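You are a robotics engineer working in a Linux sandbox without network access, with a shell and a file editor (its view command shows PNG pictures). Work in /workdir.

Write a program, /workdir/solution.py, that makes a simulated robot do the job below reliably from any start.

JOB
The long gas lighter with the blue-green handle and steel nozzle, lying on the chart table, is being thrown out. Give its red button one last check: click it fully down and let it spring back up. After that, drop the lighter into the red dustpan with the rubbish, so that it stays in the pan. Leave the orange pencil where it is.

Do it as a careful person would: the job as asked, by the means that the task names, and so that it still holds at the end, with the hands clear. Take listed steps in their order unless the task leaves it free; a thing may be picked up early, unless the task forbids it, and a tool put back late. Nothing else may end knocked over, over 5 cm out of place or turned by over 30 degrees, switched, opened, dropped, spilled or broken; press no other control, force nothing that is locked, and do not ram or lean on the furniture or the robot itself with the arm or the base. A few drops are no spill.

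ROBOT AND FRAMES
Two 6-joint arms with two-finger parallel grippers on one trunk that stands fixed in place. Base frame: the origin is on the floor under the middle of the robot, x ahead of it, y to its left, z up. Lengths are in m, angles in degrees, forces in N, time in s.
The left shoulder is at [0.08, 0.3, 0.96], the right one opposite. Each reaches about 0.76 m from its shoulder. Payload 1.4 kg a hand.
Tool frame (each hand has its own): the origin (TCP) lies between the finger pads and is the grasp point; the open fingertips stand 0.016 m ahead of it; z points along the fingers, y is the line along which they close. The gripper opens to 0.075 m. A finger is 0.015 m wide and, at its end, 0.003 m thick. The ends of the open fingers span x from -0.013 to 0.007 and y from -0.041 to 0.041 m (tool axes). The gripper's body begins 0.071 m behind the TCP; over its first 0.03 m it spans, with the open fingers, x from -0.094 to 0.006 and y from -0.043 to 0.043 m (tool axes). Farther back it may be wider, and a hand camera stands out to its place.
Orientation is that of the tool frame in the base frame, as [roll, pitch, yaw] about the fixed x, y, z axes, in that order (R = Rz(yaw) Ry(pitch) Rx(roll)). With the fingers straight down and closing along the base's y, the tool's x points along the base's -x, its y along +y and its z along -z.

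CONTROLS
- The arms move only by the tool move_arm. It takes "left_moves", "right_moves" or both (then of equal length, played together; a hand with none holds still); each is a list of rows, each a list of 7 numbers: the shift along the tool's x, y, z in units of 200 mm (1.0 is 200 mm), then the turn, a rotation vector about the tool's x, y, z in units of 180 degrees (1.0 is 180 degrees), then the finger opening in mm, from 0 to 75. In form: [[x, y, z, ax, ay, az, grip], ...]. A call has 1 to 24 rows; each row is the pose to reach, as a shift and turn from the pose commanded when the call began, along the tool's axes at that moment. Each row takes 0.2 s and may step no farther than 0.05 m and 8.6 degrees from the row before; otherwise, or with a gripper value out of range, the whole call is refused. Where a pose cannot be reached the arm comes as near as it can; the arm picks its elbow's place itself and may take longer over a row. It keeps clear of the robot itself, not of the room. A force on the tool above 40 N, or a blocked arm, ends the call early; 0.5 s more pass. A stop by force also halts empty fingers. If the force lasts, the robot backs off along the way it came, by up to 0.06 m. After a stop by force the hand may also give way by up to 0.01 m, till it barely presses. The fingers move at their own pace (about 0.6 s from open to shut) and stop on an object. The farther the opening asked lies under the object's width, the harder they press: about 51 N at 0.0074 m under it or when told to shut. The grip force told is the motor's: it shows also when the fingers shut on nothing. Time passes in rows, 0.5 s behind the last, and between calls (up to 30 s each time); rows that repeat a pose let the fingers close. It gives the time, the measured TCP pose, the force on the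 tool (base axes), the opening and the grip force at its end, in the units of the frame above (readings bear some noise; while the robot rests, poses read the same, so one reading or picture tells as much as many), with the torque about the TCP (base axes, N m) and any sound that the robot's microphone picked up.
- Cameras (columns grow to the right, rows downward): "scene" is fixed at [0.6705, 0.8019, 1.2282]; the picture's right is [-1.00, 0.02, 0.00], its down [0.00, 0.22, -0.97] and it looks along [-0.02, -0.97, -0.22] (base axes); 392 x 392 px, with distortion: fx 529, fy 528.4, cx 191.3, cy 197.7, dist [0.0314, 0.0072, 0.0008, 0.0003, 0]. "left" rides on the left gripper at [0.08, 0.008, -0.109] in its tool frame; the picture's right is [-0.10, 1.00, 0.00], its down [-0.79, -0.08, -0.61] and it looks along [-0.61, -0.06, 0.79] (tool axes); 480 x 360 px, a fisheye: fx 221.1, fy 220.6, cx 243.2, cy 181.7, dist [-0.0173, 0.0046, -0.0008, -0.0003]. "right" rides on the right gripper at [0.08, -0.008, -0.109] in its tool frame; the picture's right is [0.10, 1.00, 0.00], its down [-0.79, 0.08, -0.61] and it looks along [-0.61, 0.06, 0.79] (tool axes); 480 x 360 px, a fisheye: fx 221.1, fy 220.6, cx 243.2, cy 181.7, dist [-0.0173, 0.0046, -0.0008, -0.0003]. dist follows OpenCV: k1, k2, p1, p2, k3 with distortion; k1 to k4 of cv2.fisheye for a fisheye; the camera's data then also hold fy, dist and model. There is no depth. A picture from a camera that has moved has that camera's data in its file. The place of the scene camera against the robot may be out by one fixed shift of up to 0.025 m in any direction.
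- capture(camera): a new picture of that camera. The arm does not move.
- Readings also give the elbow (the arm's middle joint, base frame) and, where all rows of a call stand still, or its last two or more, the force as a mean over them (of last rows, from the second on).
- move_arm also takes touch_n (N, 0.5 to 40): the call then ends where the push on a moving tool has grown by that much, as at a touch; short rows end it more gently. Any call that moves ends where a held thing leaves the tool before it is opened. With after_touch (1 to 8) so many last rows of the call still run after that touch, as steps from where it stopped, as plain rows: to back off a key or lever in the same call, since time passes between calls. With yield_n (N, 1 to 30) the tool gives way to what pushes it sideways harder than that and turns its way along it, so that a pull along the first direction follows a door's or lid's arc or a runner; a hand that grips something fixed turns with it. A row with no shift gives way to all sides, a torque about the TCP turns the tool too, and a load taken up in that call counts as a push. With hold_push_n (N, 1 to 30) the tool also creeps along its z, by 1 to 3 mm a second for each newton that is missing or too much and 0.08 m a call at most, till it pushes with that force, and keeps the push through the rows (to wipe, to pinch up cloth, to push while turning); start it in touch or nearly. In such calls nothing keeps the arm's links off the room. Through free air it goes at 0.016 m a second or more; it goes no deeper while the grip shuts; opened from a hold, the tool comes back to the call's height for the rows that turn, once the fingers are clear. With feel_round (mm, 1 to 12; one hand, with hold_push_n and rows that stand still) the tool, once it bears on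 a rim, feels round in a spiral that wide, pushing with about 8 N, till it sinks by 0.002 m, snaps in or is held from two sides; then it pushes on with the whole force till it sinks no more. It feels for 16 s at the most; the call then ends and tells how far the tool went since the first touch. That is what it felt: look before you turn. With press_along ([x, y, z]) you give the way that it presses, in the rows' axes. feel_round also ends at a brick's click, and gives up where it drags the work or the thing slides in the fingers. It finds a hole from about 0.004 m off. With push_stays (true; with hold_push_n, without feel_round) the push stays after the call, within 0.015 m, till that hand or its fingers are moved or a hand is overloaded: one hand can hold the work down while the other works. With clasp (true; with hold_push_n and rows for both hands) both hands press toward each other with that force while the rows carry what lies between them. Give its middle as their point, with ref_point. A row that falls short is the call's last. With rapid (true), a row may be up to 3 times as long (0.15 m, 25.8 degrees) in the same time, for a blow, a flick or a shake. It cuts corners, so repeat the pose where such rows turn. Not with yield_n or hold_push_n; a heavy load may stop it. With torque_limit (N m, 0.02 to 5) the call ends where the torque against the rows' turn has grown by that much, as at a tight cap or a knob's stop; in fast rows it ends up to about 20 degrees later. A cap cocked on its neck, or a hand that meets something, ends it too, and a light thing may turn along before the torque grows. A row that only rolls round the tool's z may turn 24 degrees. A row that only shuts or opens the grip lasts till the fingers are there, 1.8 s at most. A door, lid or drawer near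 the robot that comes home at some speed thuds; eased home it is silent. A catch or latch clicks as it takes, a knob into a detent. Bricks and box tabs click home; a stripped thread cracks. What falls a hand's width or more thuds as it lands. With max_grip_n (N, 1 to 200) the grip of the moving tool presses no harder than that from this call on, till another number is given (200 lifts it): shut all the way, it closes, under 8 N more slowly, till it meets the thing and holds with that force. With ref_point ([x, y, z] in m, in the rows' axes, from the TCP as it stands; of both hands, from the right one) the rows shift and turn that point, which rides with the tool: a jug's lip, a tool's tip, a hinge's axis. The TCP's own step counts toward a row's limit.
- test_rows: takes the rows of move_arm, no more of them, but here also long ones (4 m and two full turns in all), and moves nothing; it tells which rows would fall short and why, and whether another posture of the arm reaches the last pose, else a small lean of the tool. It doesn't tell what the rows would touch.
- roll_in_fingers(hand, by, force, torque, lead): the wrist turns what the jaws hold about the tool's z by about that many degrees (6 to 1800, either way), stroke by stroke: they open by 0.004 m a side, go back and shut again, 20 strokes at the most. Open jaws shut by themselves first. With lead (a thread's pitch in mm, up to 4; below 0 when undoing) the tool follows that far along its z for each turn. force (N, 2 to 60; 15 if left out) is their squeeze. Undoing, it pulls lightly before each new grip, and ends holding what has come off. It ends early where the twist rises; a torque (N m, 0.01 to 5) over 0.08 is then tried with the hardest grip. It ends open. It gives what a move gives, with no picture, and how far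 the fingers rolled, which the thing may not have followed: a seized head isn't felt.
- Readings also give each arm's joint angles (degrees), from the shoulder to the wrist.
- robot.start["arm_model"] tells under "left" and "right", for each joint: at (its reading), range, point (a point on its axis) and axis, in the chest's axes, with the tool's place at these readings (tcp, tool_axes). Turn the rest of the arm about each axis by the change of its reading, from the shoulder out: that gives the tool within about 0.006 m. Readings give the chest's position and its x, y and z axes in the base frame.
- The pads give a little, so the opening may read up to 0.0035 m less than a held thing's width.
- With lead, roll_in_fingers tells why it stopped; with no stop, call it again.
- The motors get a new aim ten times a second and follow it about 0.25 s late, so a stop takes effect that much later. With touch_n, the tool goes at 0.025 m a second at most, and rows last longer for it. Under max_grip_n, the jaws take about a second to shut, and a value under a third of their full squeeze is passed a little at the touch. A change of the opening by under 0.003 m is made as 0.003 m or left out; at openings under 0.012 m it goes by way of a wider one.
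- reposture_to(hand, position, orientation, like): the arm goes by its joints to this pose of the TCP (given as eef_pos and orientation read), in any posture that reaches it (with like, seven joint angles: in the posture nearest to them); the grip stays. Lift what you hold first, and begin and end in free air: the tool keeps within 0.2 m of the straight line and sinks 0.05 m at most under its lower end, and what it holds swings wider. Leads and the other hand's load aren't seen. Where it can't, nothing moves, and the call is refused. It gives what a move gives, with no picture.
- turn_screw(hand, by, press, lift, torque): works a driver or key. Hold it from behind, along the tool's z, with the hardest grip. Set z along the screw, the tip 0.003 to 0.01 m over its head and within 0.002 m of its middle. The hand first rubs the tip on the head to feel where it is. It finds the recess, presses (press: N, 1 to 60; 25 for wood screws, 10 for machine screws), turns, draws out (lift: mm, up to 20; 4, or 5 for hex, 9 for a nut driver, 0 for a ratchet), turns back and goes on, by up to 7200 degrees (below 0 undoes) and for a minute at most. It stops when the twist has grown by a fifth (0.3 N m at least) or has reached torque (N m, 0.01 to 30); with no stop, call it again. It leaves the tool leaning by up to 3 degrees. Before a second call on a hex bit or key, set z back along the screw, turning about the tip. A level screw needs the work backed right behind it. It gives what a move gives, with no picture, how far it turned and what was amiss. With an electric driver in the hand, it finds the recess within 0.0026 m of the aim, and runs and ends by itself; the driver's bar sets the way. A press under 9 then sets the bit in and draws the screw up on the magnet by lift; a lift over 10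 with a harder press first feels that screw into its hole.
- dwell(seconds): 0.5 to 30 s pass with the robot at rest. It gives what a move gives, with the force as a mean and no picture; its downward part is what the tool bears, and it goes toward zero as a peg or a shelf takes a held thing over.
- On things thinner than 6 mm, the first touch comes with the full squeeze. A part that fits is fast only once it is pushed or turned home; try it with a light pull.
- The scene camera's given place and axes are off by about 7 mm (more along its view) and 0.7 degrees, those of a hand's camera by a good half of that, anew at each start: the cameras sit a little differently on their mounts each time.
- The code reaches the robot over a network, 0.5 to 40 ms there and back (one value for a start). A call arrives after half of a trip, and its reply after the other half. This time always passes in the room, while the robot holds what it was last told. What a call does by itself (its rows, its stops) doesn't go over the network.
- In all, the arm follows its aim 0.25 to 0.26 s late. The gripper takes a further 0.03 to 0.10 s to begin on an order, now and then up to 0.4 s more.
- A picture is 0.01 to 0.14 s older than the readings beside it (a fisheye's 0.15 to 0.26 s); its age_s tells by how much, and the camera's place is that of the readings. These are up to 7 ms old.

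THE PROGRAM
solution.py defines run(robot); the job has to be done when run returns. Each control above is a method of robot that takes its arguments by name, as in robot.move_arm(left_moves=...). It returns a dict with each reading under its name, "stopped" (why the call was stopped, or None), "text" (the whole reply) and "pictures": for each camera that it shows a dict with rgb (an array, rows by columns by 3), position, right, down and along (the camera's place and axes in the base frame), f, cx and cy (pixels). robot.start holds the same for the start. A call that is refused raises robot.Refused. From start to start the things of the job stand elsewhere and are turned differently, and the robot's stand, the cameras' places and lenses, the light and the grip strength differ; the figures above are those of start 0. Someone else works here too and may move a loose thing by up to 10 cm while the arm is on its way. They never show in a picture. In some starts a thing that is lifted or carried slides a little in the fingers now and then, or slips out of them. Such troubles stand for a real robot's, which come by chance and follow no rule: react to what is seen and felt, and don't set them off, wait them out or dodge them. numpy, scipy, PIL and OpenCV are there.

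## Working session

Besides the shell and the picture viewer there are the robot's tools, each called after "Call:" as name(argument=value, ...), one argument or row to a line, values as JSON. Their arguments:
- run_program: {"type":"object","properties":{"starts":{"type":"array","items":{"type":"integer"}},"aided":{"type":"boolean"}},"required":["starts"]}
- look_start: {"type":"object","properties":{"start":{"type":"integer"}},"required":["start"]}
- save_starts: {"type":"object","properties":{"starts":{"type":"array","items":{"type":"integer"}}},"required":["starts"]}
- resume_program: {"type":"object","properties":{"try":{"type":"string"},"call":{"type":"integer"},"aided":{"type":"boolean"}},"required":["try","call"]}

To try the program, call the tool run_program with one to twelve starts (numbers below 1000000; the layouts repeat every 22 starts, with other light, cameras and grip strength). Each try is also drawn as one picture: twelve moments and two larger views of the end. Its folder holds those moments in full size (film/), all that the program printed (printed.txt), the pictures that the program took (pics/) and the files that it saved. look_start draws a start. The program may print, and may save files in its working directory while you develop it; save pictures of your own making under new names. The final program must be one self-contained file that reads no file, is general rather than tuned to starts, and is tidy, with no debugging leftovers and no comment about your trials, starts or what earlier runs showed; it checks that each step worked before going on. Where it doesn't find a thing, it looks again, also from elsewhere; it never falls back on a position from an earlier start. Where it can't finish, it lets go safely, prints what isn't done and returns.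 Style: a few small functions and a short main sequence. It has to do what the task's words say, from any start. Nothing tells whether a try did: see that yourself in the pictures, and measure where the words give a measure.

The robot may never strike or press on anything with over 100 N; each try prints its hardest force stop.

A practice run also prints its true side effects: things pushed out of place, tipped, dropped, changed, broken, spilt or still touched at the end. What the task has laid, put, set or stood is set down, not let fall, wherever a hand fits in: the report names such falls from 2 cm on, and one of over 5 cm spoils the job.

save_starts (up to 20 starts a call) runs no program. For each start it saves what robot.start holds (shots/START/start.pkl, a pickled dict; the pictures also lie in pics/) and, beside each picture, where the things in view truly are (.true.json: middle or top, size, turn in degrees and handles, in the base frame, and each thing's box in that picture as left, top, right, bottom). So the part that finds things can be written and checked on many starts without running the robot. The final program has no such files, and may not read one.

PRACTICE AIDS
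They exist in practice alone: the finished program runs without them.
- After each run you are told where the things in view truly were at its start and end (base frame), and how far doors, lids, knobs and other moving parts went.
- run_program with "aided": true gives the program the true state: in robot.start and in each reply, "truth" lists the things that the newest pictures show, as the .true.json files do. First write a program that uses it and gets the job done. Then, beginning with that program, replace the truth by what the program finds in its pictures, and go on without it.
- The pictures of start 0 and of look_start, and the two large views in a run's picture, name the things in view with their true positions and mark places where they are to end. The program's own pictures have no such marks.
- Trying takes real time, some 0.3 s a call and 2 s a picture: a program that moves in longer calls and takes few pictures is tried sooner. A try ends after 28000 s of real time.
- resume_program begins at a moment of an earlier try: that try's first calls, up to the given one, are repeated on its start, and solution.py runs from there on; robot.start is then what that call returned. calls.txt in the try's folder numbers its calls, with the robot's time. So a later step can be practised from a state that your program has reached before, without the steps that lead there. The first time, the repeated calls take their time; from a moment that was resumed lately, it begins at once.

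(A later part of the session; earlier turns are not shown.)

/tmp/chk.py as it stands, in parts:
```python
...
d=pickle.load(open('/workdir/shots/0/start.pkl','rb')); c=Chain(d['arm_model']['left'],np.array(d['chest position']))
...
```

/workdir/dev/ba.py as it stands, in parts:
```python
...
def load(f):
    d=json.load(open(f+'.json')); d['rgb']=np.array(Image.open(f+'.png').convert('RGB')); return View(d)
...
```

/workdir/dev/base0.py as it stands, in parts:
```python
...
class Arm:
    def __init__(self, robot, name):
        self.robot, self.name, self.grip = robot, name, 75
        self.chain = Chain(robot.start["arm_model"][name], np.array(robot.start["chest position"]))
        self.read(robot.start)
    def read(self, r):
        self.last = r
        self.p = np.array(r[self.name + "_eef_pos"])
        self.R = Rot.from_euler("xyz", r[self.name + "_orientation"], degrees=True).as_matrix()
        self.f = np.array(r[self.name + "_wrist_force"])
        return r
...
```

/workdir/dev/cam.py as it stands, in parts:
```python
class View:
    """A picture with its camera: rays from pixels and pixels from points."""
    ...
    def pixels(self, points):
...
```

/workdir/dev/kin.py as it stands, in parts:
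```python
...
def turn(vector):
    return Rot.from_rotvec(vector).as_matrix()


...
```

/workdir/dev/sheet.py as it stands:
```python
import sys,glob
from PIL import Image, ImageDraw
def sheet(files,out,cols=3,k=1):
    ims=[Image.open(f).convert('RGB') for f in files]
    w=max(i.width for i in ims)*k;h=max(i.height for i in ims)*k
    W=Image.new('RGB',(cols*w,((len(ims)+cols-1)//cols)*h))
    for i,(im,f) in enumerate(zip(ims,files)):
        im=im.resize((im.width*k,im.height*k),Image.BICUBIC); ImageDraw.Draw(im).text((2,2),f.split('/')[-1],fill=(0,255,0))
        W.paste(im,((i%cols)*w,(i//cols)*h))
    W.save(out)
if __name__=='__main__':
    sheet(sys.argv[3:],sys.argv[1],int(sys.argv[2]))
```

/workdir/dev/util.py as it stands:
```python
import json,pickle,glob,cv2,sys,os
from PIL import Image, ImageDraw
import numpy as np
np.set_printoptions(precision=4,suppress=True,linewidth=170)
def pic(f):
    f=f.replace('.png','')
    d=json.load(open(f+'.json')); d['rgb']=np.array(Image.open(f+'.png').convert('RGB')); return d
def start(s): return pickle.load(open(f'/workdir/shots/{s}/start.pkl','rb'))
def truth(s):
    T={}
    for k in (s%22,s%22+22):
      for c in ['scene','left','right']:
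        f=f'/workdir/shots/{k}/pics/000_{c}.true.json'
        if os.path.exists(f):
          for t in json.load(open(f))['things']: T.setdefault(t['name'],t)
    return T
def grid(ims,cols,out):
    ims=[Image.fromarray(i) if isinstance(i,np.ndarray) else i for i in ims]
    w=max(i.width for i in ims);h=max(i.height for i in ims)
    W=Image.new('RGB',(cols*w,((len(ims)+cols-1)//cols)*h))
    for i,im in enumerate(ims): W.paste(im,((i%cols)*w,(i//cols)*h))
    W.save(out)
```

Call:
run_program(
  starts=[0],
  aided=true,
)

```text
start 0: the program ran to its end; ended at 93 s after 66 calls; force stops 0; side effects: none; picture: runs/004_start0/film.png
truly, at the start (base frame, m): lighter button middle [0.492, 0.131, 0.909], slid to -0.0 (shut 0.0, open 0.003); long gas lighter middle [0.497, 0.099, 0.892], turned -83.0 degrees; dustpan middle [0.743, 0.034, 0.912], turned 171.0 degrees; pilot book door latch middle [0.455, -0.158, 0.84], turned to 0.0 degrees (shut 0.0, open 90.0); chart pencil middle [0.7, 0.319, 0.884], turned -90.0 degrees; portable radio middle [0.7, -0.3, 1.015], turned -90.0 degrees; top navigation drawer middle [0.631, 0.11, 0.724], slid to 0.0 (shut 0.0, open 0.336); pilot book door middle [0.471, -0.239, 0.476], turned to 0.0 degrees (shut 0.0, open 105.0); harbour chart middle [0.65, 0.64, 0.88], its own corners [[0.489, 0.842, 0.88], [0.511, 0.422, 0.88], [0.811, 0.438, 0.881], [0.789, 0.858, 0.88]], 100% lying open; top chart drawer middle [0.628, 0.63, 0.743], slid to 0.0 (shut 0.0, open 0.336)
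truly, at the end (base frame, m): lighter button middle [0.492, 0.131, 0.909], slid to -0.0 (shut 0.0, open 0.003); long gas lighter middle [0.497, 0.099, 0.892], turned -83.0 degrees; dustpan middle [0.743, 0.034, 0.912], turned 171.0 degrees; plotter clear button middle [0.843, 0.09, 1.15], slid to -0.0 (shut 0.0, open 0.003); plotter mark button middle [0.843, 0.165, 1.15], slid to -0.0 (shut 0.0, open 0.003); portable radio middle [0.7, -0.3, 1.015], turned -90.0 degrees; echo sounder switch middle [0.835, -0.185, 1.199], turned to -24.0 degrees (shut -24.0, open 24.0); anchor watch knob middle [0.839, -0.018, 1.28], turned to 0.0 degrees (shut 0.0, open 150.0); plotter power button middle [0.843, 0.24, 1.15], slid to -0.0 (shut 0.0, open 0.003); chart pencil middle [0.7, 0.319, 0.884], turned -90.0 degrees; shoal depth knob middle [0.839, -0.295, 1.195], turned to 0.0 degrees (shut 0.0, open 150.0)
truly, parts that move: lighter button slides from 0 (shut) to 3 (open) mm: -0 at the start, -0 to -0 on the way, -0 at the end; pilot book door latch turns from 0 (shut) to 90 (open) degrees: 0 at the start, 0 to 0 on the way, 0 at the end; top navigation drawer slides from 0 (shut) to 336 (open) mm: 0 at the start, 0 to 0 on the way, 0 at the end; pilot book door turns from 0 (shut) to 105 (open) degrees: 0 at the start, 0 to 0 on the way, 0 at the end; top chart drawer slides from 0 (shut) to 336 (open) mm: 0 at the start, 0 to 0 on the way, 0 at the end; plotter power button slides from 0 (shut) to 3 (open) mm: -0 at the start, -0 to -0 on the way, -0 at the end; plotter mark button slides from 0 (shut) to 3 (open) mm: -0 at the start, -0 to -0 on the way, -0 at the end; radio talk button slides from 0 (shut) to 3 (open) mm: -0 at the start, -0 to -0 on the way, -0 at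 the end
 2.7] q [-24.3, 35.9, 0.0, 62.3, 2.9, 85.6, 89.3] []
swing err mm [-3.7  1.2 14.1] deg [-0.2 -1.4 -0.1] F [-13.7   2.2  -4.3] q [8.4, 35.9, 0.0, 63.9, 8.8, 86.6, 88.7] []
swing err mm [-0.4  0.9  1. ] deg [-0.3 -0.3  0.1] F [0.2 1.  1. ] q [13.4, 44.2, 0.0, 42.5, 22.9, 91.4, 0.7] []
swing err mm [  4.5  -1.6 -16.1] deg [ 0.6  1.9 -0.2] F [ 8.8 -3.4  2. ] q [18.5, 40.2, 0.0, 60.7, 11.1, 95.9, -87.8] []
swing err mm [-0.4 -0.2  0.3] deg [ 0.6 -1.  -0.4] F [-2.8  0.2 -5.1] q [14.7, 15.9, 0.0, 60.6, 72.6, 90.4, -1.0] []
swing err mm [-5.4  1.1  9.8] deg [-1.2 -0.6  0.7] F [ 2.7 -2.   3.5] q [24.1, 21.0, 0.0, 66.4, 61.7, 91.8, -55.4] []
swing err mm [ 2.2 -0.7 -2.1] deg [ 1.  -0.2 -0.6] F [-1.6  1.  -0.5] q [13.5, 23.7, 0.0, 64.8, 61.7, 87.4, 53.4] []
swing err mm [ 1.5 -1.9 -7.7] deg [0.1 1.3 0.1] F [ 5.6 -1.1  3.3] q [12.3, 15.6, 0.0, 81.0, 54.8, 86.0, 103.5] []
swing err mm [0.  1.9 0. ] deg [-0.5  0.1  0.6] F [ 5.5 -1.8  2.5] q [24.6, 13.7, 0.0, 82.3, 54.0, 92.1, -105.3] []
swing err mm [-0.1  1.   7.8] deg [-0.1 -1.3 -0.3] F [-5.7  2.5 -2.8] q [24.9, 38.6, 0.0, 47.6, 82.5, 90.4, -0.6] []
swing err mm [ 0.6 -1.5 -7.5] deg [0.3 1.2 0.4] F [ 7.3 -3.5  2.3] q [29.9, 34.5, 0.0, 58.7, 78.0, 90.6, -54.7] []
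swing err mm [-1.6  0.3  0. ] deg [ 0.2 -0.2 -1.1] F [ 1.6 -1.2 -0.1] q [19.8, 32.7, 0.0, 60.1, 77.2, 89.2, 53.7] []
swing err mm [ 1.7  3.3 -4.5] deg [-0.6  0.7  0.9] F [-0.8  1.1 -2.4] q [25.5, 30.6, 0.0, 67.4, 37.6, 94.0, -94.8] []
swing err mm [-0.9 -2.9  3.6] deg [ 0.9 -0.5 -0.7] F [ 3.9 -1.9 -0.5] q [15.4, 29.9, 0.0, 67.3, 37.7, 86.9, 95.6] []
swing err mm [-0.3  0.3 -0.2] deg [-1.2 -0.8  0.3] F [ 3.9 -0.1  4.7] q [-10.2, -6.4, 0.0, 85.1, 70.6, 89.0, 0.8] []
swing err mm [-0.9 -1.1  8.6] deg [ 0.2 -0.9 -0. ] F [-8.1 -4.8 -8. ] q [27.4, 28.1, 0.0, 40.7, 80.3, 91.3, 2.0] []
swing err mm [-1.4  1.3  1.6] deg [-0.4 -0.6  0.3] F [7.2 4.1 5.3] q [25.0, 35.0, 0.0, 46.8, 68.0, 87.9, 55.1] []
swing err mm [ 1.4 -1.7 -0.4] deg [ 0.6  0.8 -0.6] F [-7.2 -5.7 -5.5] q [33.9, 35.9, 0.0, 45.4, 69.0, 91.4, -55.6] []
swing err mm [ 1.9  0.6 -8.1] deg [-0.5  0.5 -0.1] F [7.5 4.3 3.8] q [35.2, 24.9, 0.0, 68.8, 57.1, 92.7, -105.4] []
swing err mm [-1.7  0.8 -0.1] deg [-0.4 -0.1  0.7] F [-5.  -2.  -4.2] q [24.0, 24.1, 0.0, 68.2, 58.0, 87.0, 103.9] []
swing err mm [-1.7 -1.7 10.7] deg [ 0.7 -0.9 -0.7] F [5.6 2.4 3.4] q [23.7, 36.2, 0.0, 60.1, 32.7, 85.5, 96.6] []
swing err mm [ 1.8 -1.2  0.9] deg [0.7 0.2 0.1] F [-7.  -5.  -1.8] q [33.5, 37.2, 0.0, 59.9, 32.8, 92.3, -97.2] []
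```

```bash
cd /workdir/runs/004_start0; python3 /workdir/dev/sheet.py /tmp/s.png 4 $(ls pics/*.png | grep -v 000_ | grep scene); ls pics/*.png | tr '\n' ' '; python3 - <<'E'
from PIL import Image
im=Image.open('/tmp/s.png'); print(im.size)
E
```

```text
pics/000_left.png pics/000_right.png pics/000_scene.png pics/004_left.png pics/006_left.png pics/009_left.png pics/011_left.png pics/013_scene.png pics/015_scene.png pics/017_scene.png pics/019_scene.png pics/021_scene.png pics/023_scene.png pics/025_scene.png pics/028_scene.png pics/030_left.png pics/033_left.png pics/035_left.png pics/038_left.png pics/042_left.png pics/044_left.png pics/047_left.png pics/049_left.png pics/052_left.png pics/056_left.png pics/060_right.png pics/062_right.png pics/065_right.png pics/067_right.png pics/071_right.png pics/073_right.png pics/077_right.png (1568, 784)
```

View /tmp/s.png

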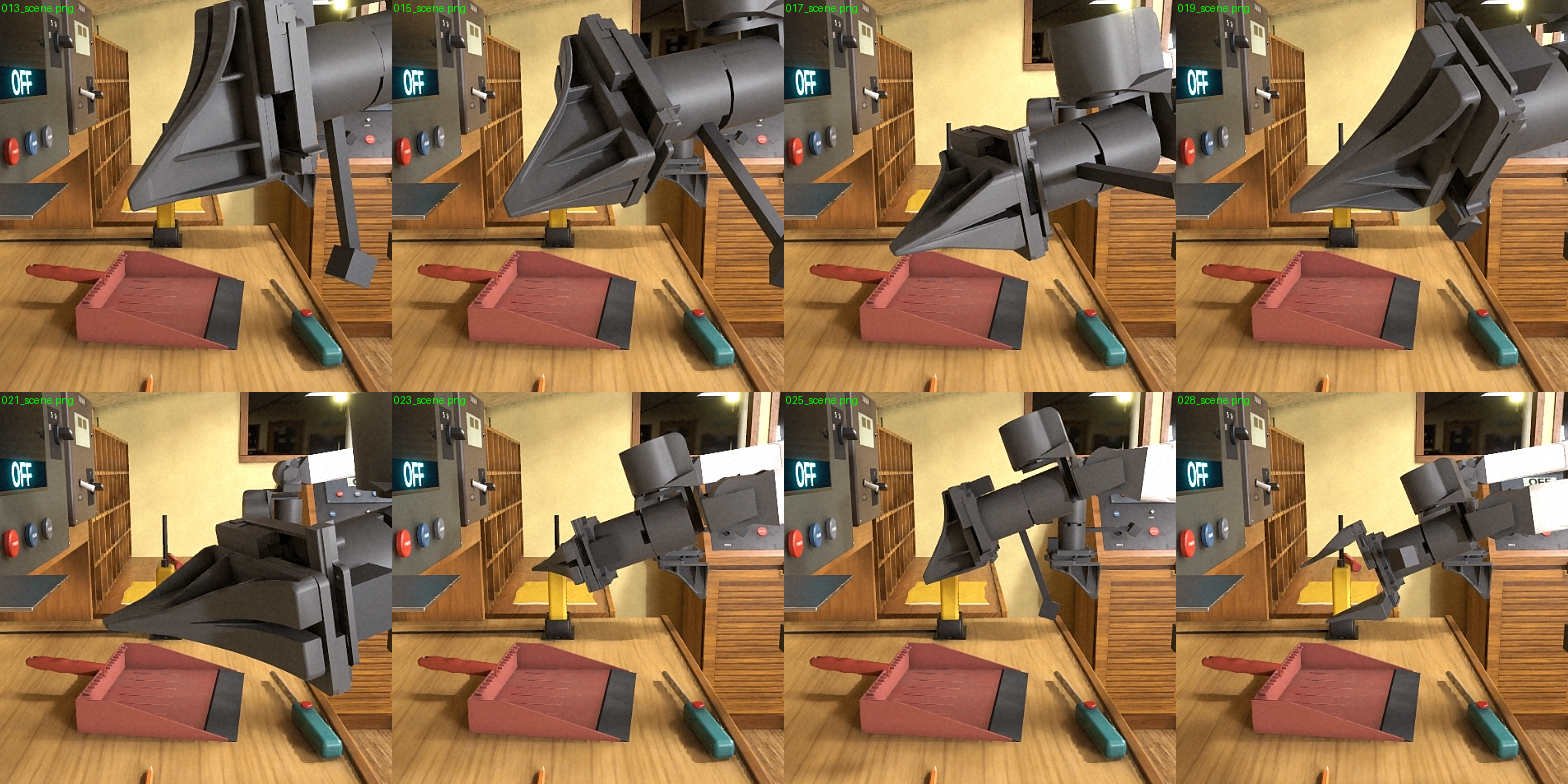

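```bash
cd /workdir/dev; cat > rect.py <<'E'
exec(open('kin.py').read()); exec(open('cam.py').read()); from util import *
L=pickle.load(open('../runs/004_start0/log.pkl','rb'))
caps=[e for e in L if e[0]=='cap' and 'scene' in e[1]['pictures']]
def rect(e,ax,rng,k):
    v=View(e[1]['pictures']['scene']); v.p=v.p+[-0.0077,0.0131,-0.0068]; v.R=turn(np.radians([-0.5583,-0.1722,0.1112]))@v.R
    r=e[2]; p=np.array(r['left_eef_pos']); R=Rot.from_euler('xyz',r['left_orientation'],degrees=True).as_matrix()
    zs=np.arange(rng[0],rng[1],-1/k); us=np.arange(rng[2],rng[3],1/k)
    P=np.zeros((len(us),len(zs),3)); P[...,2]=zs[None]/1000; P[...,ax]=us[:,None]/1000
    uv=v.pixels(P@R.T+p).astype(np.float32)
    im=Image.fromarray(cv2.remap(v.rgb,uv[...,0],uv[...,1],cv2.INTER_CUBIC)); d=ImageDraw.Draw(im)
    for z in range(-300,60,20):
        X=(rng[0]-z)*k; d.line([X,0,X,im.height],fill=(0,160,0)); d.text((X+2,2),str(z),fill=(0,255,255))
    for u in range(-200,200,20):
        Y=(u-rng[2])*k; d.line([0,Y,im.width,Y],fill=(0,160,0)); d.text((2,Y+2),str(u),fill=(0,255,255))
    return im
W=Image.new('RGB',(1600,1250))
W.paste(rect(caps[0],0,(35,-135,-105,35),5),(0,0)); W.paste(rect(caps[2],1,(35,-115,-70,70),5),(850,0))
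W.paste(rect(caps[6],0,(35,-280,-145,105),2.2),(0,700)); W.paste(rect(caps[7],1,(35,-280,-125,125),2.2),(800,700))
W.save('/tmp/z.png')
E
python3 rect.py
```

```text
(no output)
```

View /tmp/z.png

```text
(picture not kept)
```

```bash
cd /workdir/dev; cat > p0_head.py <<'E'
"""Click the gas lighter's button once, then put the lighter into the dustpan.

Things are found by fitting their outlines to camera pictures. Poses are 4 x 4 matrices in the base frame.
"""
import itertools

import cv2
import numpy as np
from scipy.optimize import least_squares
from scipy.spatial.transform import Rotation

TABLE = 0.88
UP = np.array([0.0, 0.0, 1.0])


class Trouble(Exception):
    """A step could not be done."""


# ---------------------------------------------------------------- geometry

def unit(v):
    return v / np.maximum(np.linalg.norm(v, axis=-1, keepdims=True), 1e-12)


def dot(a, b):
    return (a * b).sum(-1)


def frame(position=(0, 0, 0), turn=(0, 0, 0)):
    """Poses from positions and rotation vectors in degrees."""
    position, turn = np.broadcast_arrays(np.asarray(position, float), np.asarray(turn, float))
    pose = np.zeros(position.shape[:-1] + (4, 4))
    pose[..., :3, :3] = Rotation.from_rotvec(np.radians(turn).reshape(-1, 3)).as_matrix().reshape(pose[..., :3, :3].shape)
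    pose[..., :3, 3] = position
    pose[..., 3, 3] = 1
    return pose


def about(axis, degrees):
    return frame(turn=np.multiply.outer(degrees, np.eye(3)["xyz".index(axis)]))


def inv(pose):
    return np.linalg.inv(pose)


def place(pose):
    return pose[..., :3, 3]


def carry(pose, points):
    """Points given in the frame of each pose, in the base frame."""
    return np.asarray(points, float) @ np.swapaxes(pose[..., :3, :3], -1, -2) + pose[..., None, :3, 3]


def raised(pose, height):
    return frame(np.multiply.outer(height, UP)) @ pose


def rotvec(pose):
    return np.degrees(Rotation.from_matrix(pose[:3, :3]).as_rotvec())


def bearing(v):
    return np.degrees(np.arctan2(v[..., 1], v[..., 0]))


def lattice(*axes):
    return np.array(list(itertools.product(*axes)), float)


def ramp(value, low, high):
    return np.clip((value - low) / (high - low), 0, 1)


E
cat > p1_shapes.py <<'E'
# ---------------------------------------------------------------- shapes

# The lighter's frame: origin in the middle of the handle, x towards the nozzle, z through the button.
HANDLE = np.array([0.060, 0.014, 0.012])
BUTTON = np.array([0.035, 0.0, 0.019])
NOZZLE_END = 0.195
# The pan's frame: origin on the table under the middle of the floor, x towards the lip.
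PAN_BACK, PAN_KNEE, PAN_STEP, PAN_LIP, PAN_GRIP = -0.086, -0.037, 0.087, 0.130, -0.213
PAN_SIDE, PAN_HEIGHT, STEP_HEIGHT = 0.1225, 0.047, 0.009
FINGERTIP = np.array([0.001, 0.0, 0.016])


def rounded_box(half, radius):
    ball = unit(lattice([0.01, 0.6, 1], [0.01, 0.6, 1], [0.01, 0.6, 1]))
    return (lattice([-1, 1], [-1, 1], [-1, 1])[:, None] * (half - radius + radius * ball)).reshape(-1, 3)


def disc(radius, count=16):
    angles = np.linspace(0, 2 * np.pi, count, endpoint=False)
    return radius * np.stack([np.cos(angles), np.sin(angles), 0 * angles], -1)


def mirrored(points):
    return np.vstack([points, np.multiply(points, [1, -1, 1])])


def hand_parts(opening):
    """Convex parts of the gripper in the tool frame."""
    blade = np.array([[0.007, 0.003, 0.016], [-0.005, 0.003, 0.016], [0.007, 0.022, -0.05], [-0.06, 0.022, -0.04],
                      [0.007, 0.022, -0.07], [-0.06, 0.022, -0.07]])
    root = lattice([-0.094, -0.045], [0.022], [-0.04, -0.07])
    fingers = [(np.vstack([part, part * [1, 0, 1]]) + [0, opening / 2, 0]) * [1, side, 1]
               for part in (blade, root) for side in (1, -1)]
    body = lattice([-0.094, 0.007], [-0.045, 0.045], [-0.06, -0.09])
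    barrel = np.vstack([disc(0.03, 8) + [-0.044, 0, z] for z in (-0.09, -0.15, -0.2)])
    return fingers + [body, barrel]


class Thing:
    """What a thing looks like: convex parts with their colours, and weighted probes for a coarse search."""

    def __init__(self, colour, parts, probes, rests, span):
        self.colour, self.parts, self.rests, self.span = colour, parts, rests, span
        self.probes = [(np.array(points, float), colour, weight) for points, colour, weight in probes]


LIGHTER = Thing(
    "teal",
    parts=[(rounded_box(HANDLE, 0.005), "teal", 0.004),
           (np.vstack([disc(0.0075) + BUTTON, disc(0.0075) + BUTTON - 0.004 * UP]), "red", 0.003)],
    probes=[(lattice(np.linspace(-0.052, 0.018, 8), [-0.007, 0.007], [0]), "teal", 1.0),
            (lattice([0.052], [-0.007, 0.007], [0]), "teal", 0.2),
            (disc(0.003, 4) + BUTTON - 0.002 * UP, "button", 0.3),
            (lattice(np.linspace(0.08, 0.18, 6), [0], [0]), "pale", 0.1),
            (lattice([-0.05, -0.02, 0.02, 0.05], [-0.03, 0.03], [-0.01]), "teal", -0.6),
            (lattice([-0.08, 0.08], [0], [0]), "teal", -0.4)],
    rests=[frame([0, 0, HANDLE[2]])] + [frame([0, 0, HANDLE[1]], [roll, 0, 0]) for roll in (90, -90)],
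    span=0.03)

PAN = Thing(
    "red",
    parts=[(mirrored([[PAN_BACK, PAN_SIDE, 0], [PAN_BACK, PAN_SIDE, PAN_HEIGHT], [PAN_KNEE, PAN_SIDE, PAN_HEIGHT],
                      [PAN_LIP, PAN_SIDE, 0]]), "pan", 0.008),
           (mirrored([[PAN_STEP, 0.119, STEP_HEIGHT], [PAN_STEP, 0.119, 0.002], [PAN_LIP, 0.12, 0]]), "dark", 0.008)],
    probes=[(lattice(np.linspace(-0.07, 0.07, 5), np.linspace(-0.105, 0.105, 7), [0.005]), "red", 0.7),
            (lattice(np.linspace(-0.195, -0.105, 5), [0], [0.047]), "red", 0.15),
            (lattice([0.1, 0.118], np.linspace(-0.1, 0.1, 6), [0.004]), "dark", 0.45),
            (lattice([0.1, 0.118, 0.15], np.linspace(-0.1, 0.1, 6), [0.004]), "red", -0.4),
            (lattice([-0.06, 0, 0.06], [-0.15, 0.15], [0.025]), "red", -0.3),
            (lattice([-0.12], [-0.1, -0.05, 0.05, 0.1], [0.04]), "red", -0.3)],
    rests=[frame()],
    span=0.09)


E
cat > p2_vision.py <<'E'
# ---------------------------------------------------------------- seeing

def colour_masks(rgb):
    """Soft masks, 0 to 1, of the colours that matter."""
    r, g, b = np.moveaxis(cv2.GaussianBlur(rgb, (0, 0), 0.7) + 3, -1, 0)
    brightest = np.maximum(r, g)
    saturation = 1 - b / brightest
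    hue = (g - b) / np.maximum(r - b, 1)
    teal = ramp(g / r, 1.1, 1.24) * ramp(b / g, 0.62, 0.74) * ramp(b / g, 1.35, 1.2)
    red = ramp(hue, 0.36, 0.26) * ramp(1 - g / r, 0.25, 0.38)
    pale = ramp(saturation, 0.44, 0.3) * (1 - teal)
    dark = pale * ramp(brightest, 175, 140)
    return dict(teal=teal, red=red, pale=pale, dark=dark, pan=np.minimum(red + dark, 1),
                button=red * ramp(r / g, 1.7, 2.6),
                yellow=ramp(hue, 0.66, 0.74) * ramp(saturation, 0.64, 0.74) * ramp(brightest, 70, 100),
                wood=ramp(hue, 0.4, 0.5) * ramp(hue, 0.78, 0.7) * ramp(saturation, 0.36, 0.46) * ramp(saturation, 0.76, 0.68))


def sample(image, pixels):
    flat = np.clip(pixels, -9, 9999).reshape(-1, 2).astype(np.float32)
    rows = np.resize(flat, (len(flat) // 1000 + 1, 1000, 2))
    values = cv2.remap(image, rows, None, cv2.INTER_LINEAR).reshape((-1,) + image.shape[2:])
    return values[:len(flat)].reshape(pixels.shape[:-1] + image.shape[2:])


class View:
    """A picture with its camera, and the mask of the pixels that nothing of the robot is known to hide."""

    def __init__(self, picture):
        self.rgb = np.asarray(picture["rgb"], np.float32)
        self.masks = colour_masks(self.rgb)
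        axes = Rotation.from_matrix(np.array([picture[k] for k in ("right", "down", "along")]).T)
        self.pose = frame(picture["position"], np.degrees(axes.as_rotvec()))
        self.focal = np.array([picture["f"], picture.get("fy", picture["f"])])
        self.centre = np.array([picture["cx"], picture["cy"]])
        self.fisheye = picture.get("model") == "fisheye"
        self.bend = [*np.array(picture.get("dist", np.zeros(4)))[3 if self.fisheye else 1::-1], 1]
        lit = cv2.blur(self.rgb.max(-1), (3, 3)) > 8 if self.fisheye else np.ones(self.rgb.shape[:2])
        self.clear = cv2.erode(lit.astype(np.float32), np.ones((5, 5)), borderValue=0)

    def pixels(self, points):
        v = (points - place(self.pose)) @ self.pose[:3, :3]
        r = np.maximum(np.hypot(v[..., 0], v[..., 1]), 1e-9)
        t = np.arctan2(r, v[..., 2]) if self.fisheye else r / np.maximum(v[..., 2], 1e-6)
        return v[..., :2] * (t * np.polyval(self.bend, np.minimum(t * t, 2)) / r)[..., None] * self.focal + self.centre

    def rays(self, pixels):
        d = (pixels - self.centre) / self.focal
        t = s = np.maximum(np.linalg.norm(d, axis=-1), 1e-9)
        for _ in range(4):
            t = s / np.polyval(self.bend, t * t)
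        t = t if self.fisheye else np.arctan(t)
        return np.concatenate([d * (np.sin(t) / s)[..., None], np.cos(t)[..., None]], -1) @ self.pose[:3, :3].T

    def on_level(self, pixels, height):
        rays = self.rays(pixels)
        return place(self.pose) + rays * ((height - self.pose[2, 3]) / np.minimum(rays[..., 2:], -1e-3))

    def outline(self, corners, spacing):
        """Points round the silhouette of a convex body, and the direction of the edge at each."""
        rays = unit(corners - place(self.pose))
        middle = unit(rays.mean(0))
        across = unit(np.cross(middle, self.pose[:3, 0] + 0.3 * self.pose[:3, 1]))
        flat = rays @ np.stack([across, np.cross(middle, across)], -1) / np.maximum(rays @ middle, 0.02)[:, None]
        ring = corners[cv2.convexHull((1000 * flat).astype(np.float32), returnPoints=False).ravel()]
        edges = np.roll(ring, -1, 0) - ring
        ends = np.cumsum(np.linalg.norm(edges, axis=1))
        steps = np.arange(spacing / 2, ends[-1], spacing)
        which = np.searchsorted(ends, steps)
        along = unit(edges[which])
        return ring[which] + edges[which] - along * (ends[which] - steps)[:, None], along

    def hide(self, corners, margin=3):
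        polygon = self.pixels(self.outline(corners, 0.003)[0])
        polygon = np.clip(polygon, -2000, 2000).round().astype(np.int32)
        cv2.fillPoly(self.clear, [polygon], 0)
        cv2.polylines(self.clear, [polygon], True, 0, 2 * margin)

    def colour(self, name, points):
        """The colour's strength at points in space, and whether they are in view."""
        pixels = self.pixels(points)
        return sample(self.masks[name], pixels), sample(self.clear, pixels)


def edges_near(view, pose, part, reach):
    """For points on a part's outline: the pixel where its colour really ends, and whether there is such a pixel."""
    corners, colour, spacing = part
    points, along = view.outline(carry(pose, corners), spacing)
    pixels = view.pixels(points)
    normals = unit(view.pixels(points + 1e-4 * along) - pixels)[:, ::-1] * [1, -1]
    steps = np.arange(-reach - 2.5, reach + 2.6, 0.5)
    lines = pixels[:, None] + normals[:, None] * steps[:, None]
    windows = np.lib.stride_tricks.sliding_window_view
    inside, clear = (windows(sample(image, lines), 11, 1) for image in (view.masks[colour], view.clear))
    drop = (inside[..., :5].mean(-1) - inside[..., 6:].mean(-1)) * clear.min(-1)
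    best = (drop - 0.25 * np.abs(steps[5:-5]) / reach).argmax(1)
    found = drop[np.arange(len(best)), best] > 0.35
    edge = pixels + normals * steps[5:-5][best, None]
    profile = sample(view.rgb, edge[:, None] + normals[:, None] * np.linspace(-2.5, 2.5, 11)[:, None])
    contrast = profile[:, :1] - profile[:, -1:]
    share = np.clip(dot(profile - profile[:, -1:], contrast) / (dot(contrast, contrast) + 1), 0, 1)
    edge += normals * (0.5 * share.sum(1) - 2.75)[:, None]
    seen = sample(view.clear, pixels) > 0.9
    return carry(inv(pose), points), edge, normals, found & seen, seen


class Sighting:
    """A thing's pose fitted to one picture; `doubt` gives the weighted misfit to what is known beforehand."""

    def __init__(self, view, thing, pose, doubt):
        self.view, self.pose = view, pose
        scale = view.focal[0] / np.linalg.norm(place(pose) - place(view.pose))
        for reach in np.maximum(scale * thing.span * np.array([0.3, 0.25, 0.15, 0.08, 0, 0]), 2.5):
            per_part = [edges_near(view, self.pose, part, reach) for part in thing.parts]
            points, edge, normals, found, seen = (np.concatenate(column) for column in zip(*per_part))

            def miss(step):
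                return dot(view.pixels(carry(self.moved(step), points)) - edge, normals)

            def cost(step):
                error = miss(step)[found]
                return np.r_[0.7 * error / (1 + (error / (0.35 * reach)) ** 2) ** 0.35, doubt(self.moved(step))]

            step = least_squares(cost, np.zeros(6), max_nfev=12).x
            good = found & (np.abs(miss(step)) < 1.3)
            self.pose = self.moved(step)
        self.seen = seen.mean()
        self.match = good.sum() / max(seen.sum(), 1)
        self.button = good[len(per_part[0][0]):].mean()

    def moved(self, step):
        return self.pose @ frame(step[:3] / 1000, step[3:])


def lying(view, rest, slope=3.0, sink=0.008):
    """The misfit of a pose to a thing that lies on the table, allowing for the camera's errors."""
    def doubt(pose):
        ground = pose @ inv(rest)
        height = carry(inv(ground), [place(view.pose)])[0, 2]
        return np.r_[np.degrees(ground[:2, 2]) / slope, (height - view.pose[2, 3] + TABLE) / sink]
    return doubt


def levelled(view, pose, rest):
    """A fitted pose with the camera's errors of tilt and height taken out."""
    ground = pose @ inv(rest)
    eye = frame(place(view.pose))
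    ground = eye @ frame(turn=np.degrees(np.cross(ground[:3, 2], UP))) @ inv(eye) @ ground
    return frame([*ground[:2, 3], TABLE], [0, 0, bearing(ground[:3, 0])]) @ rest


def guesses(view, thing):
    """The best coarse poses of a thing on the table: one for each large patch of its colour within reach."""
    mask = (view.masks[thing.colour] * view.clear > 0.5).astype(np.uint8)
    count, labels, stats, _ = cv2.connectedComponentsWithStats(mask)
    shifts = np.linspace(-thing.span, thing.span, 9)
    grid = lattice(shifts, shifts, range(0, 360, 10))
    found = []
    for label in 1 + np.argsort(-stats[1:, cv2.CC_STAT_AREA])[:8]:
        spot = np.median(view.on_level(np.argwhere(labels == label)[:, ::-1], TABLE + 0.015), 0)
        if stats[label, cv2.CC_STAT_AREA] < 30 or spot[0] < 0.05 or np.hypot(*spot[:2]) > 1.15:
            continue
        grounds = frame([*spot[:2], TABLE] + grid * [1, 1, 0], grid * [0, 0, 1])
        for rest in thing.rests:
            score = 0
            for points, colour, weight in thing.probes:
                strength, clear = view.colour(colour, carry(grounds @ rest, points))
                score = score + weight * (clear * (1.3 * strength - 0.3 if weight > 0 else strength)).mean(-1)
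            found.append((score.max(), grounds[score.argmax()] @ rest, rest))
    return sorted(found, key=lambda guess: -guess[0])


def find(view, thing):
    """The thing as it lies on the table in this picture, or None."""
    sightings = []
    for score, pose, rest in guesses(view, thing)[:3]:
        if score > 0.3:
            sighting = Sighting(view, thing, pose, lying(view, rest))
            sighting.rest, sighting.level = rest, levelled(view, sighting.pose, rest)
            sighting.misfit = np.linalg.norm(lying(view, rest)(sighting.pose))
            sighting.score = score
            sightings.append(sighting)
    return max(sightings, key=lambda s: s.match * s.seen + 0.3 * s.score - 0.02 * s.misfit, default=None)


def fingertips(views):
    """Pixels of the two open fingertips: the top of what is grey in all the pictures."""
    grey = np.min([view.masks["dark"] for view in views], 0)
    tips = []
    for expected in views[0].tips:
        left, top = np.round(expected - [22, 22]).astype(int)
        window = cv2.resize(grey[top:top + 60, left:left + 45], None, fx=4, fy=4, interpolation=cv2.INTER_LINEAR)
        count, labels, stats, _ = cv2.connectedComponentsWithStats((window > 0.5).astype(np.uint8))
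        finger = np.argwhere(labels == 1 + stats[1:, cv2.CC_STAT_AREA].argmax())
        apex = finger[finger[:, 0] <= finger[:, 0].min() + 8]
        tips.append([left + (apex[:, 1].mean() - 1.5) / 4, top + (apex[:, 0].min() - 2) / 4])
    return np.array(tips)


E
cat > load.py <<'E'
import time
for _f in sorted(__import__('glob').glob('/workdir/dev/p[0-8]_*.py')): exec(compile(open(_f).read(),_f,'exec'))
from util import *
def toolpose(r,h):
    return frame(r[h+'_eef_pos'],np.degrees(Rotation.from_euler('xyz',r[h+'_orientation'],degrees=True).as_rotvec()))
def true_lighter(t):
    return frame(t['centre'],[0,0,t['yaw']])@frame([-0.0675,0,0])
def true_pan(t):
    return frame([*t['centre'][:2],TABLE],[0,0,t['yaw']])@frame([0.0415,0,0])
def draw(view,items,k=2,box=None):
    im=view.rgb.astype(np.uint8).copy(); im[view.clear<.5]=im[view.clear<.5]//2+np.array([0,0,50],np.uint8)
    im=cv2.resize(im,None,fx=k,fy=k,interpolation=cv2.INTER_CUBIC)
    for thing,pose in items:
        for part in thing.parts:
            pts,edge,n,found,seen=edges_near(view,pose,part,2.5)
            for u,f in zip(view.pixels(carry(pose,pts)),found):
                cv2.circle(im,tuple(np.clip((u+.5)*k-.5,-99,9999).round().astype(int).tolist()),1,(0,255,0) if f else (255,0,255),-1)
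        if thing is LIGHTER:
            u=view.pixels(carry(pose,[[NOZZLE_END,0,0]]))[0]; cv2.circle(im,tuple(np.clip((u+.5)*k-.5,-99,9999).round().astype(int).tolist()),3,(255,255,0),1)
    if box: im=im[box[1]*k:box[3]*k,box[0]*k:box[2]*k]
    return im
E
cat > t1.py <<'E'
exec(open('load.py').read())
for h in ['left','right']:
    A=[]
    for s in range(40):
        d=start(s); v=View(d['pictures'][h]); T=toolpose(d,h)
        v.tips=v.pixels(carry(T,[[.007,-.039,.016],[.007,.039,.016]]))
        try: A.append((fingertips([v])-v.tips).ravel())
        except Exception as e: print(s,e)
    A=np.array(A); print(h,v.tips.ravel(),np.median(A,0),A.std(0)); print(A[:12].round(1)); print(np.abs(A).max(0))
for run in ['003_start0','004_start0']:
  L=pickle.load(open(f'../runs/{run}/log.pkl','rb')); T=truth(0); ims=[]
  for i,e in enumerate(L):
    if e[0]!='cap': continue
    c=list(e[1]['pictures'])[0]
    if c=='scene': continue
    last=[x[1] for x in L[:i] if x[0]!='cap'][-1]
    v=View(e[1]['pictures'][c]); tp=toolpose(last,c)
    for part in hand_parts(last[c+'_gripper_width']): v.hide(carry(tp,part),6)
    items=[]; line=f'{i} {c}'
    for th,tr in [(LIGHTER,true_lighter(T['long gas lighter'])),(PAN,true_pan(T['dustpan']))]:
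        t0=time.time(); s=find(v,th)
        if s:
            items.append((th,s.pose)); E=s.pose@inv(tr)
            line+=f" | sc {s.score:.2f} seen {s.seen:.2f} m {s.match:.2f} b {s.button:.2f} mf {s.misfit:.1f} d {((place(s.pose)-place(tr))*1000).round()} r {rotvec(E).round(1)} lev {((place(s.level)-place(tr))[:2]*1000).round()} {time.time()-t0:.1f}s"
        else: line+=' | none'
    print(line); ims.append(draw(v,items))
  grid(ims[:4],2,f'/tmp/{run}.png')
E
python3 t1.py
```

```text
left [183.9313 159.0908 299.0351 149.3911] [-0.3382  2.9537  0.7873  2.7369] [5.2217 3.435  4.7018 3.7264]
[[-6.6 -1.3 -3.6 -1.1]
 [-9.5  6.6 -4.4  5.7]
 [ 2.   5.3  1.3  5.3]
 [-0.2 -0.3  2.8 -2.4]
 [ 5.4  3.1  7.9  3. ]
 [ 9.1  3.3 11.4  4.7]
 [-4.2  6.1 -1.2  6.7]
 [-0.4  6.4  0.1  6.1]
 [ 4.4  2.8  3.2  3. ]
 [ 3.2  5.3  1.8  6.7]
 [-7.3  0.3  4.  -1.8]
 [ 4.6 11.7  5.2 12.2]]
[15.1941 11.741  12.3806 12.1964]
right [186.8513 149.7557 302.3288 159.5004] [ 0.0487  2.1517 -0.1868  2.2436] [3.334  3.9705 4.6603 3.9041]
[[ 7.6 -0.6  9.8  0.3]
 [-2.6 -5.6 -1.6 -6.6]
 [ 5.4 -5.8  2.3 -4.8]
 [ 0.1 -1.7  3.2 -0.9]
 [-4.2  7.9  0.2  8.9]
 [-0.   4.7 -1.1  3.7]
 [-6.2  6.9 -5.3  5.5]
 [ 1.8 -2.8  2.1 -2.2]
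 [-3.4  2.9  5.8  4. ]
 [-0.8  0.  -6.1 -0.1]
 [ 1.4 11.6 -3.7 10.5]
 [-0.2 -2.  -0.5 -1.5]]
[ 7.7311 11.6226 11.041  10.4609]
4 left | sc 1.39 seen 1.00 m 0.93 b 1.00 mf 0.4 d [  6. -19.   1.] r [ 0.1 -1.  -0.4] lev [  1. -19.] 0.7s | sc 1.10 seen 0.91 m 0.95 b 0.94 mf 0.8 d [  0. -26.  14.] r [-1.3 -1.8 -1.1] lev [ -9. -20.] 0.3s
6 right | sc 1.21 seen 1.00 m 0.87 b 1.00 mf 0.6 d [ -7.  32. -10.] r [-0.3  1.5  2.8] lev [ 0. 33.] 0.8s | sc 0.99 seen 0.90 m 0.93 b 0.92 mf 0.4 d [-8. 22.  5.] r [ 0.3 -0.8  2.9] lev [-12.  20.] 0.4s
10 left | sc 1.41 seen 1.00 m 0.78 b 1.00 mf 0.9 d [ -2. -14.  -6.] r [ 1.1 -0.9 -0.4] lev [ -7. -19.] 0.7s | sc 1.12 seen 0.84 m 0.90 b 0.81 mf 1.7 d [ -4. -25.  -2.] r [-2.  -0.6 -2. ] lev [ -7. -15.] 0.2s
12 left | sc 1.30 seen 1.00 m 0.76 b 0.00 mf 1.2 d [ -5. -13.  -8.] r [-9.7 89.   0.5] lev [ -6. -19.] 0.3s | sc 1.01 seen 0.89 m 0.95 b 0.86 mf 1.8 d [ -5. -24.  -4.] r [-2.1 -0.3 -1.6] lev [ -6. -13.] 0.2s
14 left | sc 1.31 seen 1.00 m 0.76 b 0.00 mf 1.0 d [ -5. -12.  -6.] r [-9.9 88.7  0.1] lev [ -8. -16.] 0.3s | sc 0.92 seen 0.77 m 0.89 b 0.71 mf 1.2 d [ -7. -21.   1.] r [-2.1 -0.2 -1.5] lev [ -8. -11.] 0.3s
16 left | sc 1.16 seen 1.00 m 0.77 b 0.00 mf 0.8 d [ -4. -10.  -5.] r [-10.   89.8  -0. ] lev [ -3. -13.] 0.3s | sc 0.86 seen 0.59 m 0.84 b 0.51 mf 1.2 d [ -9. -17.   5.] r [-2.9  0.1 -2.1] lev [-8. -5.] 0.3s
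20 left | sc 0.54 seen 0.51 m 0.64 b 1.00 mf 1.1 d [ 1.  3. -5.] r [1.3 1.7 2. ] lev [ 7. -2.] 0.3s | sc 1.30 seen 0.93 m 0.90 b 0.90 mf 0.5 d [ 2. -4.  3.] r [-1.  -0.7 -1.6] lev [-1.  0.] 0.1s
23 left | none | sc 0.85 seen 0.62 m 0.93 b 0.35 mf 0.7 d [-0. -9.  3.] r [-1.7 -0.8 -0.8] lev [-3. -4.] 0.1s
26 left | sc 1.04 seen 0.60 m 0.56 b 0.00 mf 0.9 d [ 2.  8. -8.] r [-11.5  88.5  -2.8] lev [-1. 15.] 0.4s | sc 1.00 seen 0.68 m 0.93 b 0.66 mf 1.0 d [ -0. -10.  10.] r [-1.6 -0.8 -1.5] lev [-3. -5.] 0.1s
4 left | sc 1.34 seen 1.00 m 0.92 b 1.00 mf 0.5 d [  5. -16.  -2.] r [-0.3 -0.2 -0.9] lev [  4. -14.] 0.7s | sc 1.22 seen 0.95 m 0.95 b 0.96 mf 0.7 d [ -1. -20.   9.] r [-0.6 -1.4 -1. ] lev [ -8. -17.] 0.3s
6 left | sc 1.34 seen 1.00 m 0.92 b 1.00 mf 0.6 d [  1. -14.  -5.] r [-0.1  0.2 -0.8] lev [  2. -14.] 0.5s | sc 1.24 seen 1.00 m 0.93 b 0.94 mf 0.7 d [ -4. -19.   4.] r [-0.6 -0.9 -0.9] lev [ -9. -16.] 0.2s
8 left | sc 1.34 seen 1.00 m 0.92 b 1.00 mf 0.6 d [  1. -14.  -5.] r [-0.2  0.1 -0.8] lev [  2. -13.] 0.3s | sc 1.24 seen 1.00 m 0.92 b 0.93 mf 0.8 d [ -4. -19.   4.] r [-0.6 -0.9 -0.9] lev [ -9. -16.] 0.1s
10 left | sc 1.34 seen 1.00 m 0.92 b 1.00 mf 0.6 d [  1. -15.  -5.] r [-0.1  0.2 -0.8] lev [  2. -14.] 0.2s | sc 1.24 seen 1.00 m 0.92 b 0.94 mf 0.7 d [ -5. -19.   4.] r [-0.6 -0.9 -0.9] lev [ -9. -16.] 0.2s
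29 left | sc 1.29 seen 1.00 m 0.77 b 0.06 mf 1.0 d [ -2. -11.  -6.] r [-10.7  89.2  -0.4] lev [ -3. -11.] 0.7s | sc 1.19 seen 0.92 m 0.90 b 0.86 mf 1.4 d [ -2. -20.  -1.] r [-1.7 -0.5 -1.3] lev [ -4. -12.] 0.4s
31 left | sc 1.37 seen 1.00 m 0.94 b 1.00 mf 1.3 d [ 0. -7. -8.] r [ 1.4 -2.3 -1.9] lev [-10. -12.] 0.5s | sc 1.27 seen 0.93 m 0.94 b 0.99 mf 0.6 d [ -6. -15.   0.] r [-0.5 -0.5 -2.3] lev [ -8. -13.] 0.2s
33 left | sc 1.52 seen 1.00 m 0.84 b 1.00 mf 0.6 d [  2. -10.  -4.] r [-0.8 -0.5  0.5] lev [-0. -7.] 0.5s | sc 1.11 seen 0.94 m 0.93 b 0.86 mf 0.9 d [  2. -16.   6.] r [-2.6 -0.8 -0.3] lev [-2. -5.] 0.1s
35 left | sc 1.05 seen 0.75 m 0.86 b 0.89 mf 1.2 d [ 5. -9. -9.] r [-1.8 -1.  -0.1] lev [ 0. -1.] 0.3s | sc 1.10 seen 0.68 m 0.93 b 0.62 mf 1.3 d [  3. -16.  12.] r [-2.8 -0.6 -0.2] lev [-0. -3.] 0.2s
38 left | sc 1.44 seen 0.94 m 0.91 b 1.00 mf 1.4 d [ 0. -6. -6.] r [ 1.2  3.6 -3.6] lev [ 18. -13.] 0.2s | sc 1.10 seen 0.85 m 0.92 b 0.74 mf 0.5 d [ -4. -16.   6.] r [-1.  -0.9 -2.5] lev [ -8. -11.] 0.1s
40 left | sc 1.34 seen 1.00 m 0.80 b 0.17 mf 1.4 d [ -4. -10.  -8.] r [-11.7  88.9  -1.4] lev [-6. -5.] 0.3s | sc 0.79 seen 0.51 m 0.61 b 0.55 mf 0.3 d [ 16. 145.  -4.] r [-0.5  0.6  1.2] lev [ 18. 147.] 0.1s
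42 left | sc 1.42 seen 1.00 m 0.92 b 0.94 mf 1.4 d [-3. -9. -8.] r [-0.9 -1.9 -1.6] lev [-10.  -5.] 0.3s | sc 0.93 seen 0.64 m 0.89 b 0.47 mf 1.3 d [ -8. -19.   1.] r [-2.5 -0.4 -2.3] lev [ -9. -10.] 0.4s
44 left | sc 1.21 seen 0.76 m 0.89 b 0.89 mf 1.3 d [  6.  -8. -14.] r [-2.4  2.4  1.6] lev [14.  1.] 0.2s | sc 0.70 seen 0.72 m 0.89 b 0.62 mf 1.1 d [  2. -11.   2.] r [-3.3  0.2  0.4] lev [3. 1.] 0.3s
46 left | sc 1.44 seen 1.00 m 0.60 b 1.00 mf 1.4 d [ 3.  4. -7.] r [ 1.6  2.  -4.4] lev [12. -4.] 0.4s | sc 1.14 seen 0.80 m 0.91 b 0.74 mf 0.4 d [ 1. -6.  5.] r [-0.1 -0.8 -2.1] lev [-2. -5.] 0.4s
49 left | sc 1.47 seen 1.00 m 0.92 b 1.00 mf 1.1 d [ 2.  1. -9.] r [ 0.2  0.6 -1.2] lev [4. 0.] 0.7s | sc 1.18 seen 0.68 m 0.96 b 0.70 mf 2.2 d [  0. -15.  16.] r [-2.4  0.1 -1. ] lev [ 1. -5.] 0.2s
52 right | sc 1.28 seen 1.00 m 0.87 b 1.00 mf 0.8 d [-4. 30. -9.] r [0.1 1.9 2.6] lev [ 6. 29.] 0.2s | sc 1.20 seen 0.92 m 0.93 b 0.93 mf 0.3 d [-4. 21.  7.] r [ 0.5 -0.9  2.6] lev [-8. 19.] 0.3s
54 right | sc 0.52 seen 0.47 m 0.34 b 0.50 mf 0.3 d [-15. -37.  -1.] r [-86.1  53.3  78.3] lev [-15. -34.] 0.3s | sc 1.14 seen 0.96 m 0.91 b 0.85 mf 1.0 d [ 5. 18.  0.] r [ 0.8 -1.1  2.4] lev [-0. 15.] 0.3s
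56 right | sc 0.41 seen 0.41 m 0.70 b 0.11 mf 0.1 d [-15.  -8.   2.] r [0.3 0.3 2.2] lev [-13.  -9.] 0.4s | sc 1.10 seen 0.95 m 0.90 b 0.90 mf 0.1 d [-5. 11. -1.] r [0.  0.1 3. ] lev [-5. 11.] 0.1s
58 right | sc 0.63 seen 0.60 m 0.71 b 0.78 mf 1.6 d [-13.  30. -31.] r [-4.3 -0.4  3. ] lev [-16.  51.] 0.3s | sc 1.03 seen 0.86 m 0.86 b 0.90 mf 0.9 d [-0. 10.  4.] r [-0.9 -0.1  2.7] lev [-1. 14.] 0.2s
61 right | none | sc 1.22 seen 0.86 m 0.94 b 0.77 mf 0.6 d [ 8. 13.  9.] r [ 0.6 -1.5  1.8] lev [ 1. 10.] 0.1s
63 right | sc 0.31 seen 0.12 m 0.83 b 0.00 mf 0.2 d [18. 10.  2.] r [-121.3   -2.9  121.7] lev [20.  9.] 0.1s | sc 1.16 seen 0.87 m 0.96 b 0.90 mf 1.1 d [12.  9. 15.] r [ 0.2 -2.5  2.2] lev [1. 8.] 0.1s
66 right | none | sc 1.06 seen 0.83 m 0.72 b 0.47 mf 0.5 d [4. 3. 1.] r [-1.1 -0.9  2.2] lev [-0.  8.] 0.4s
```

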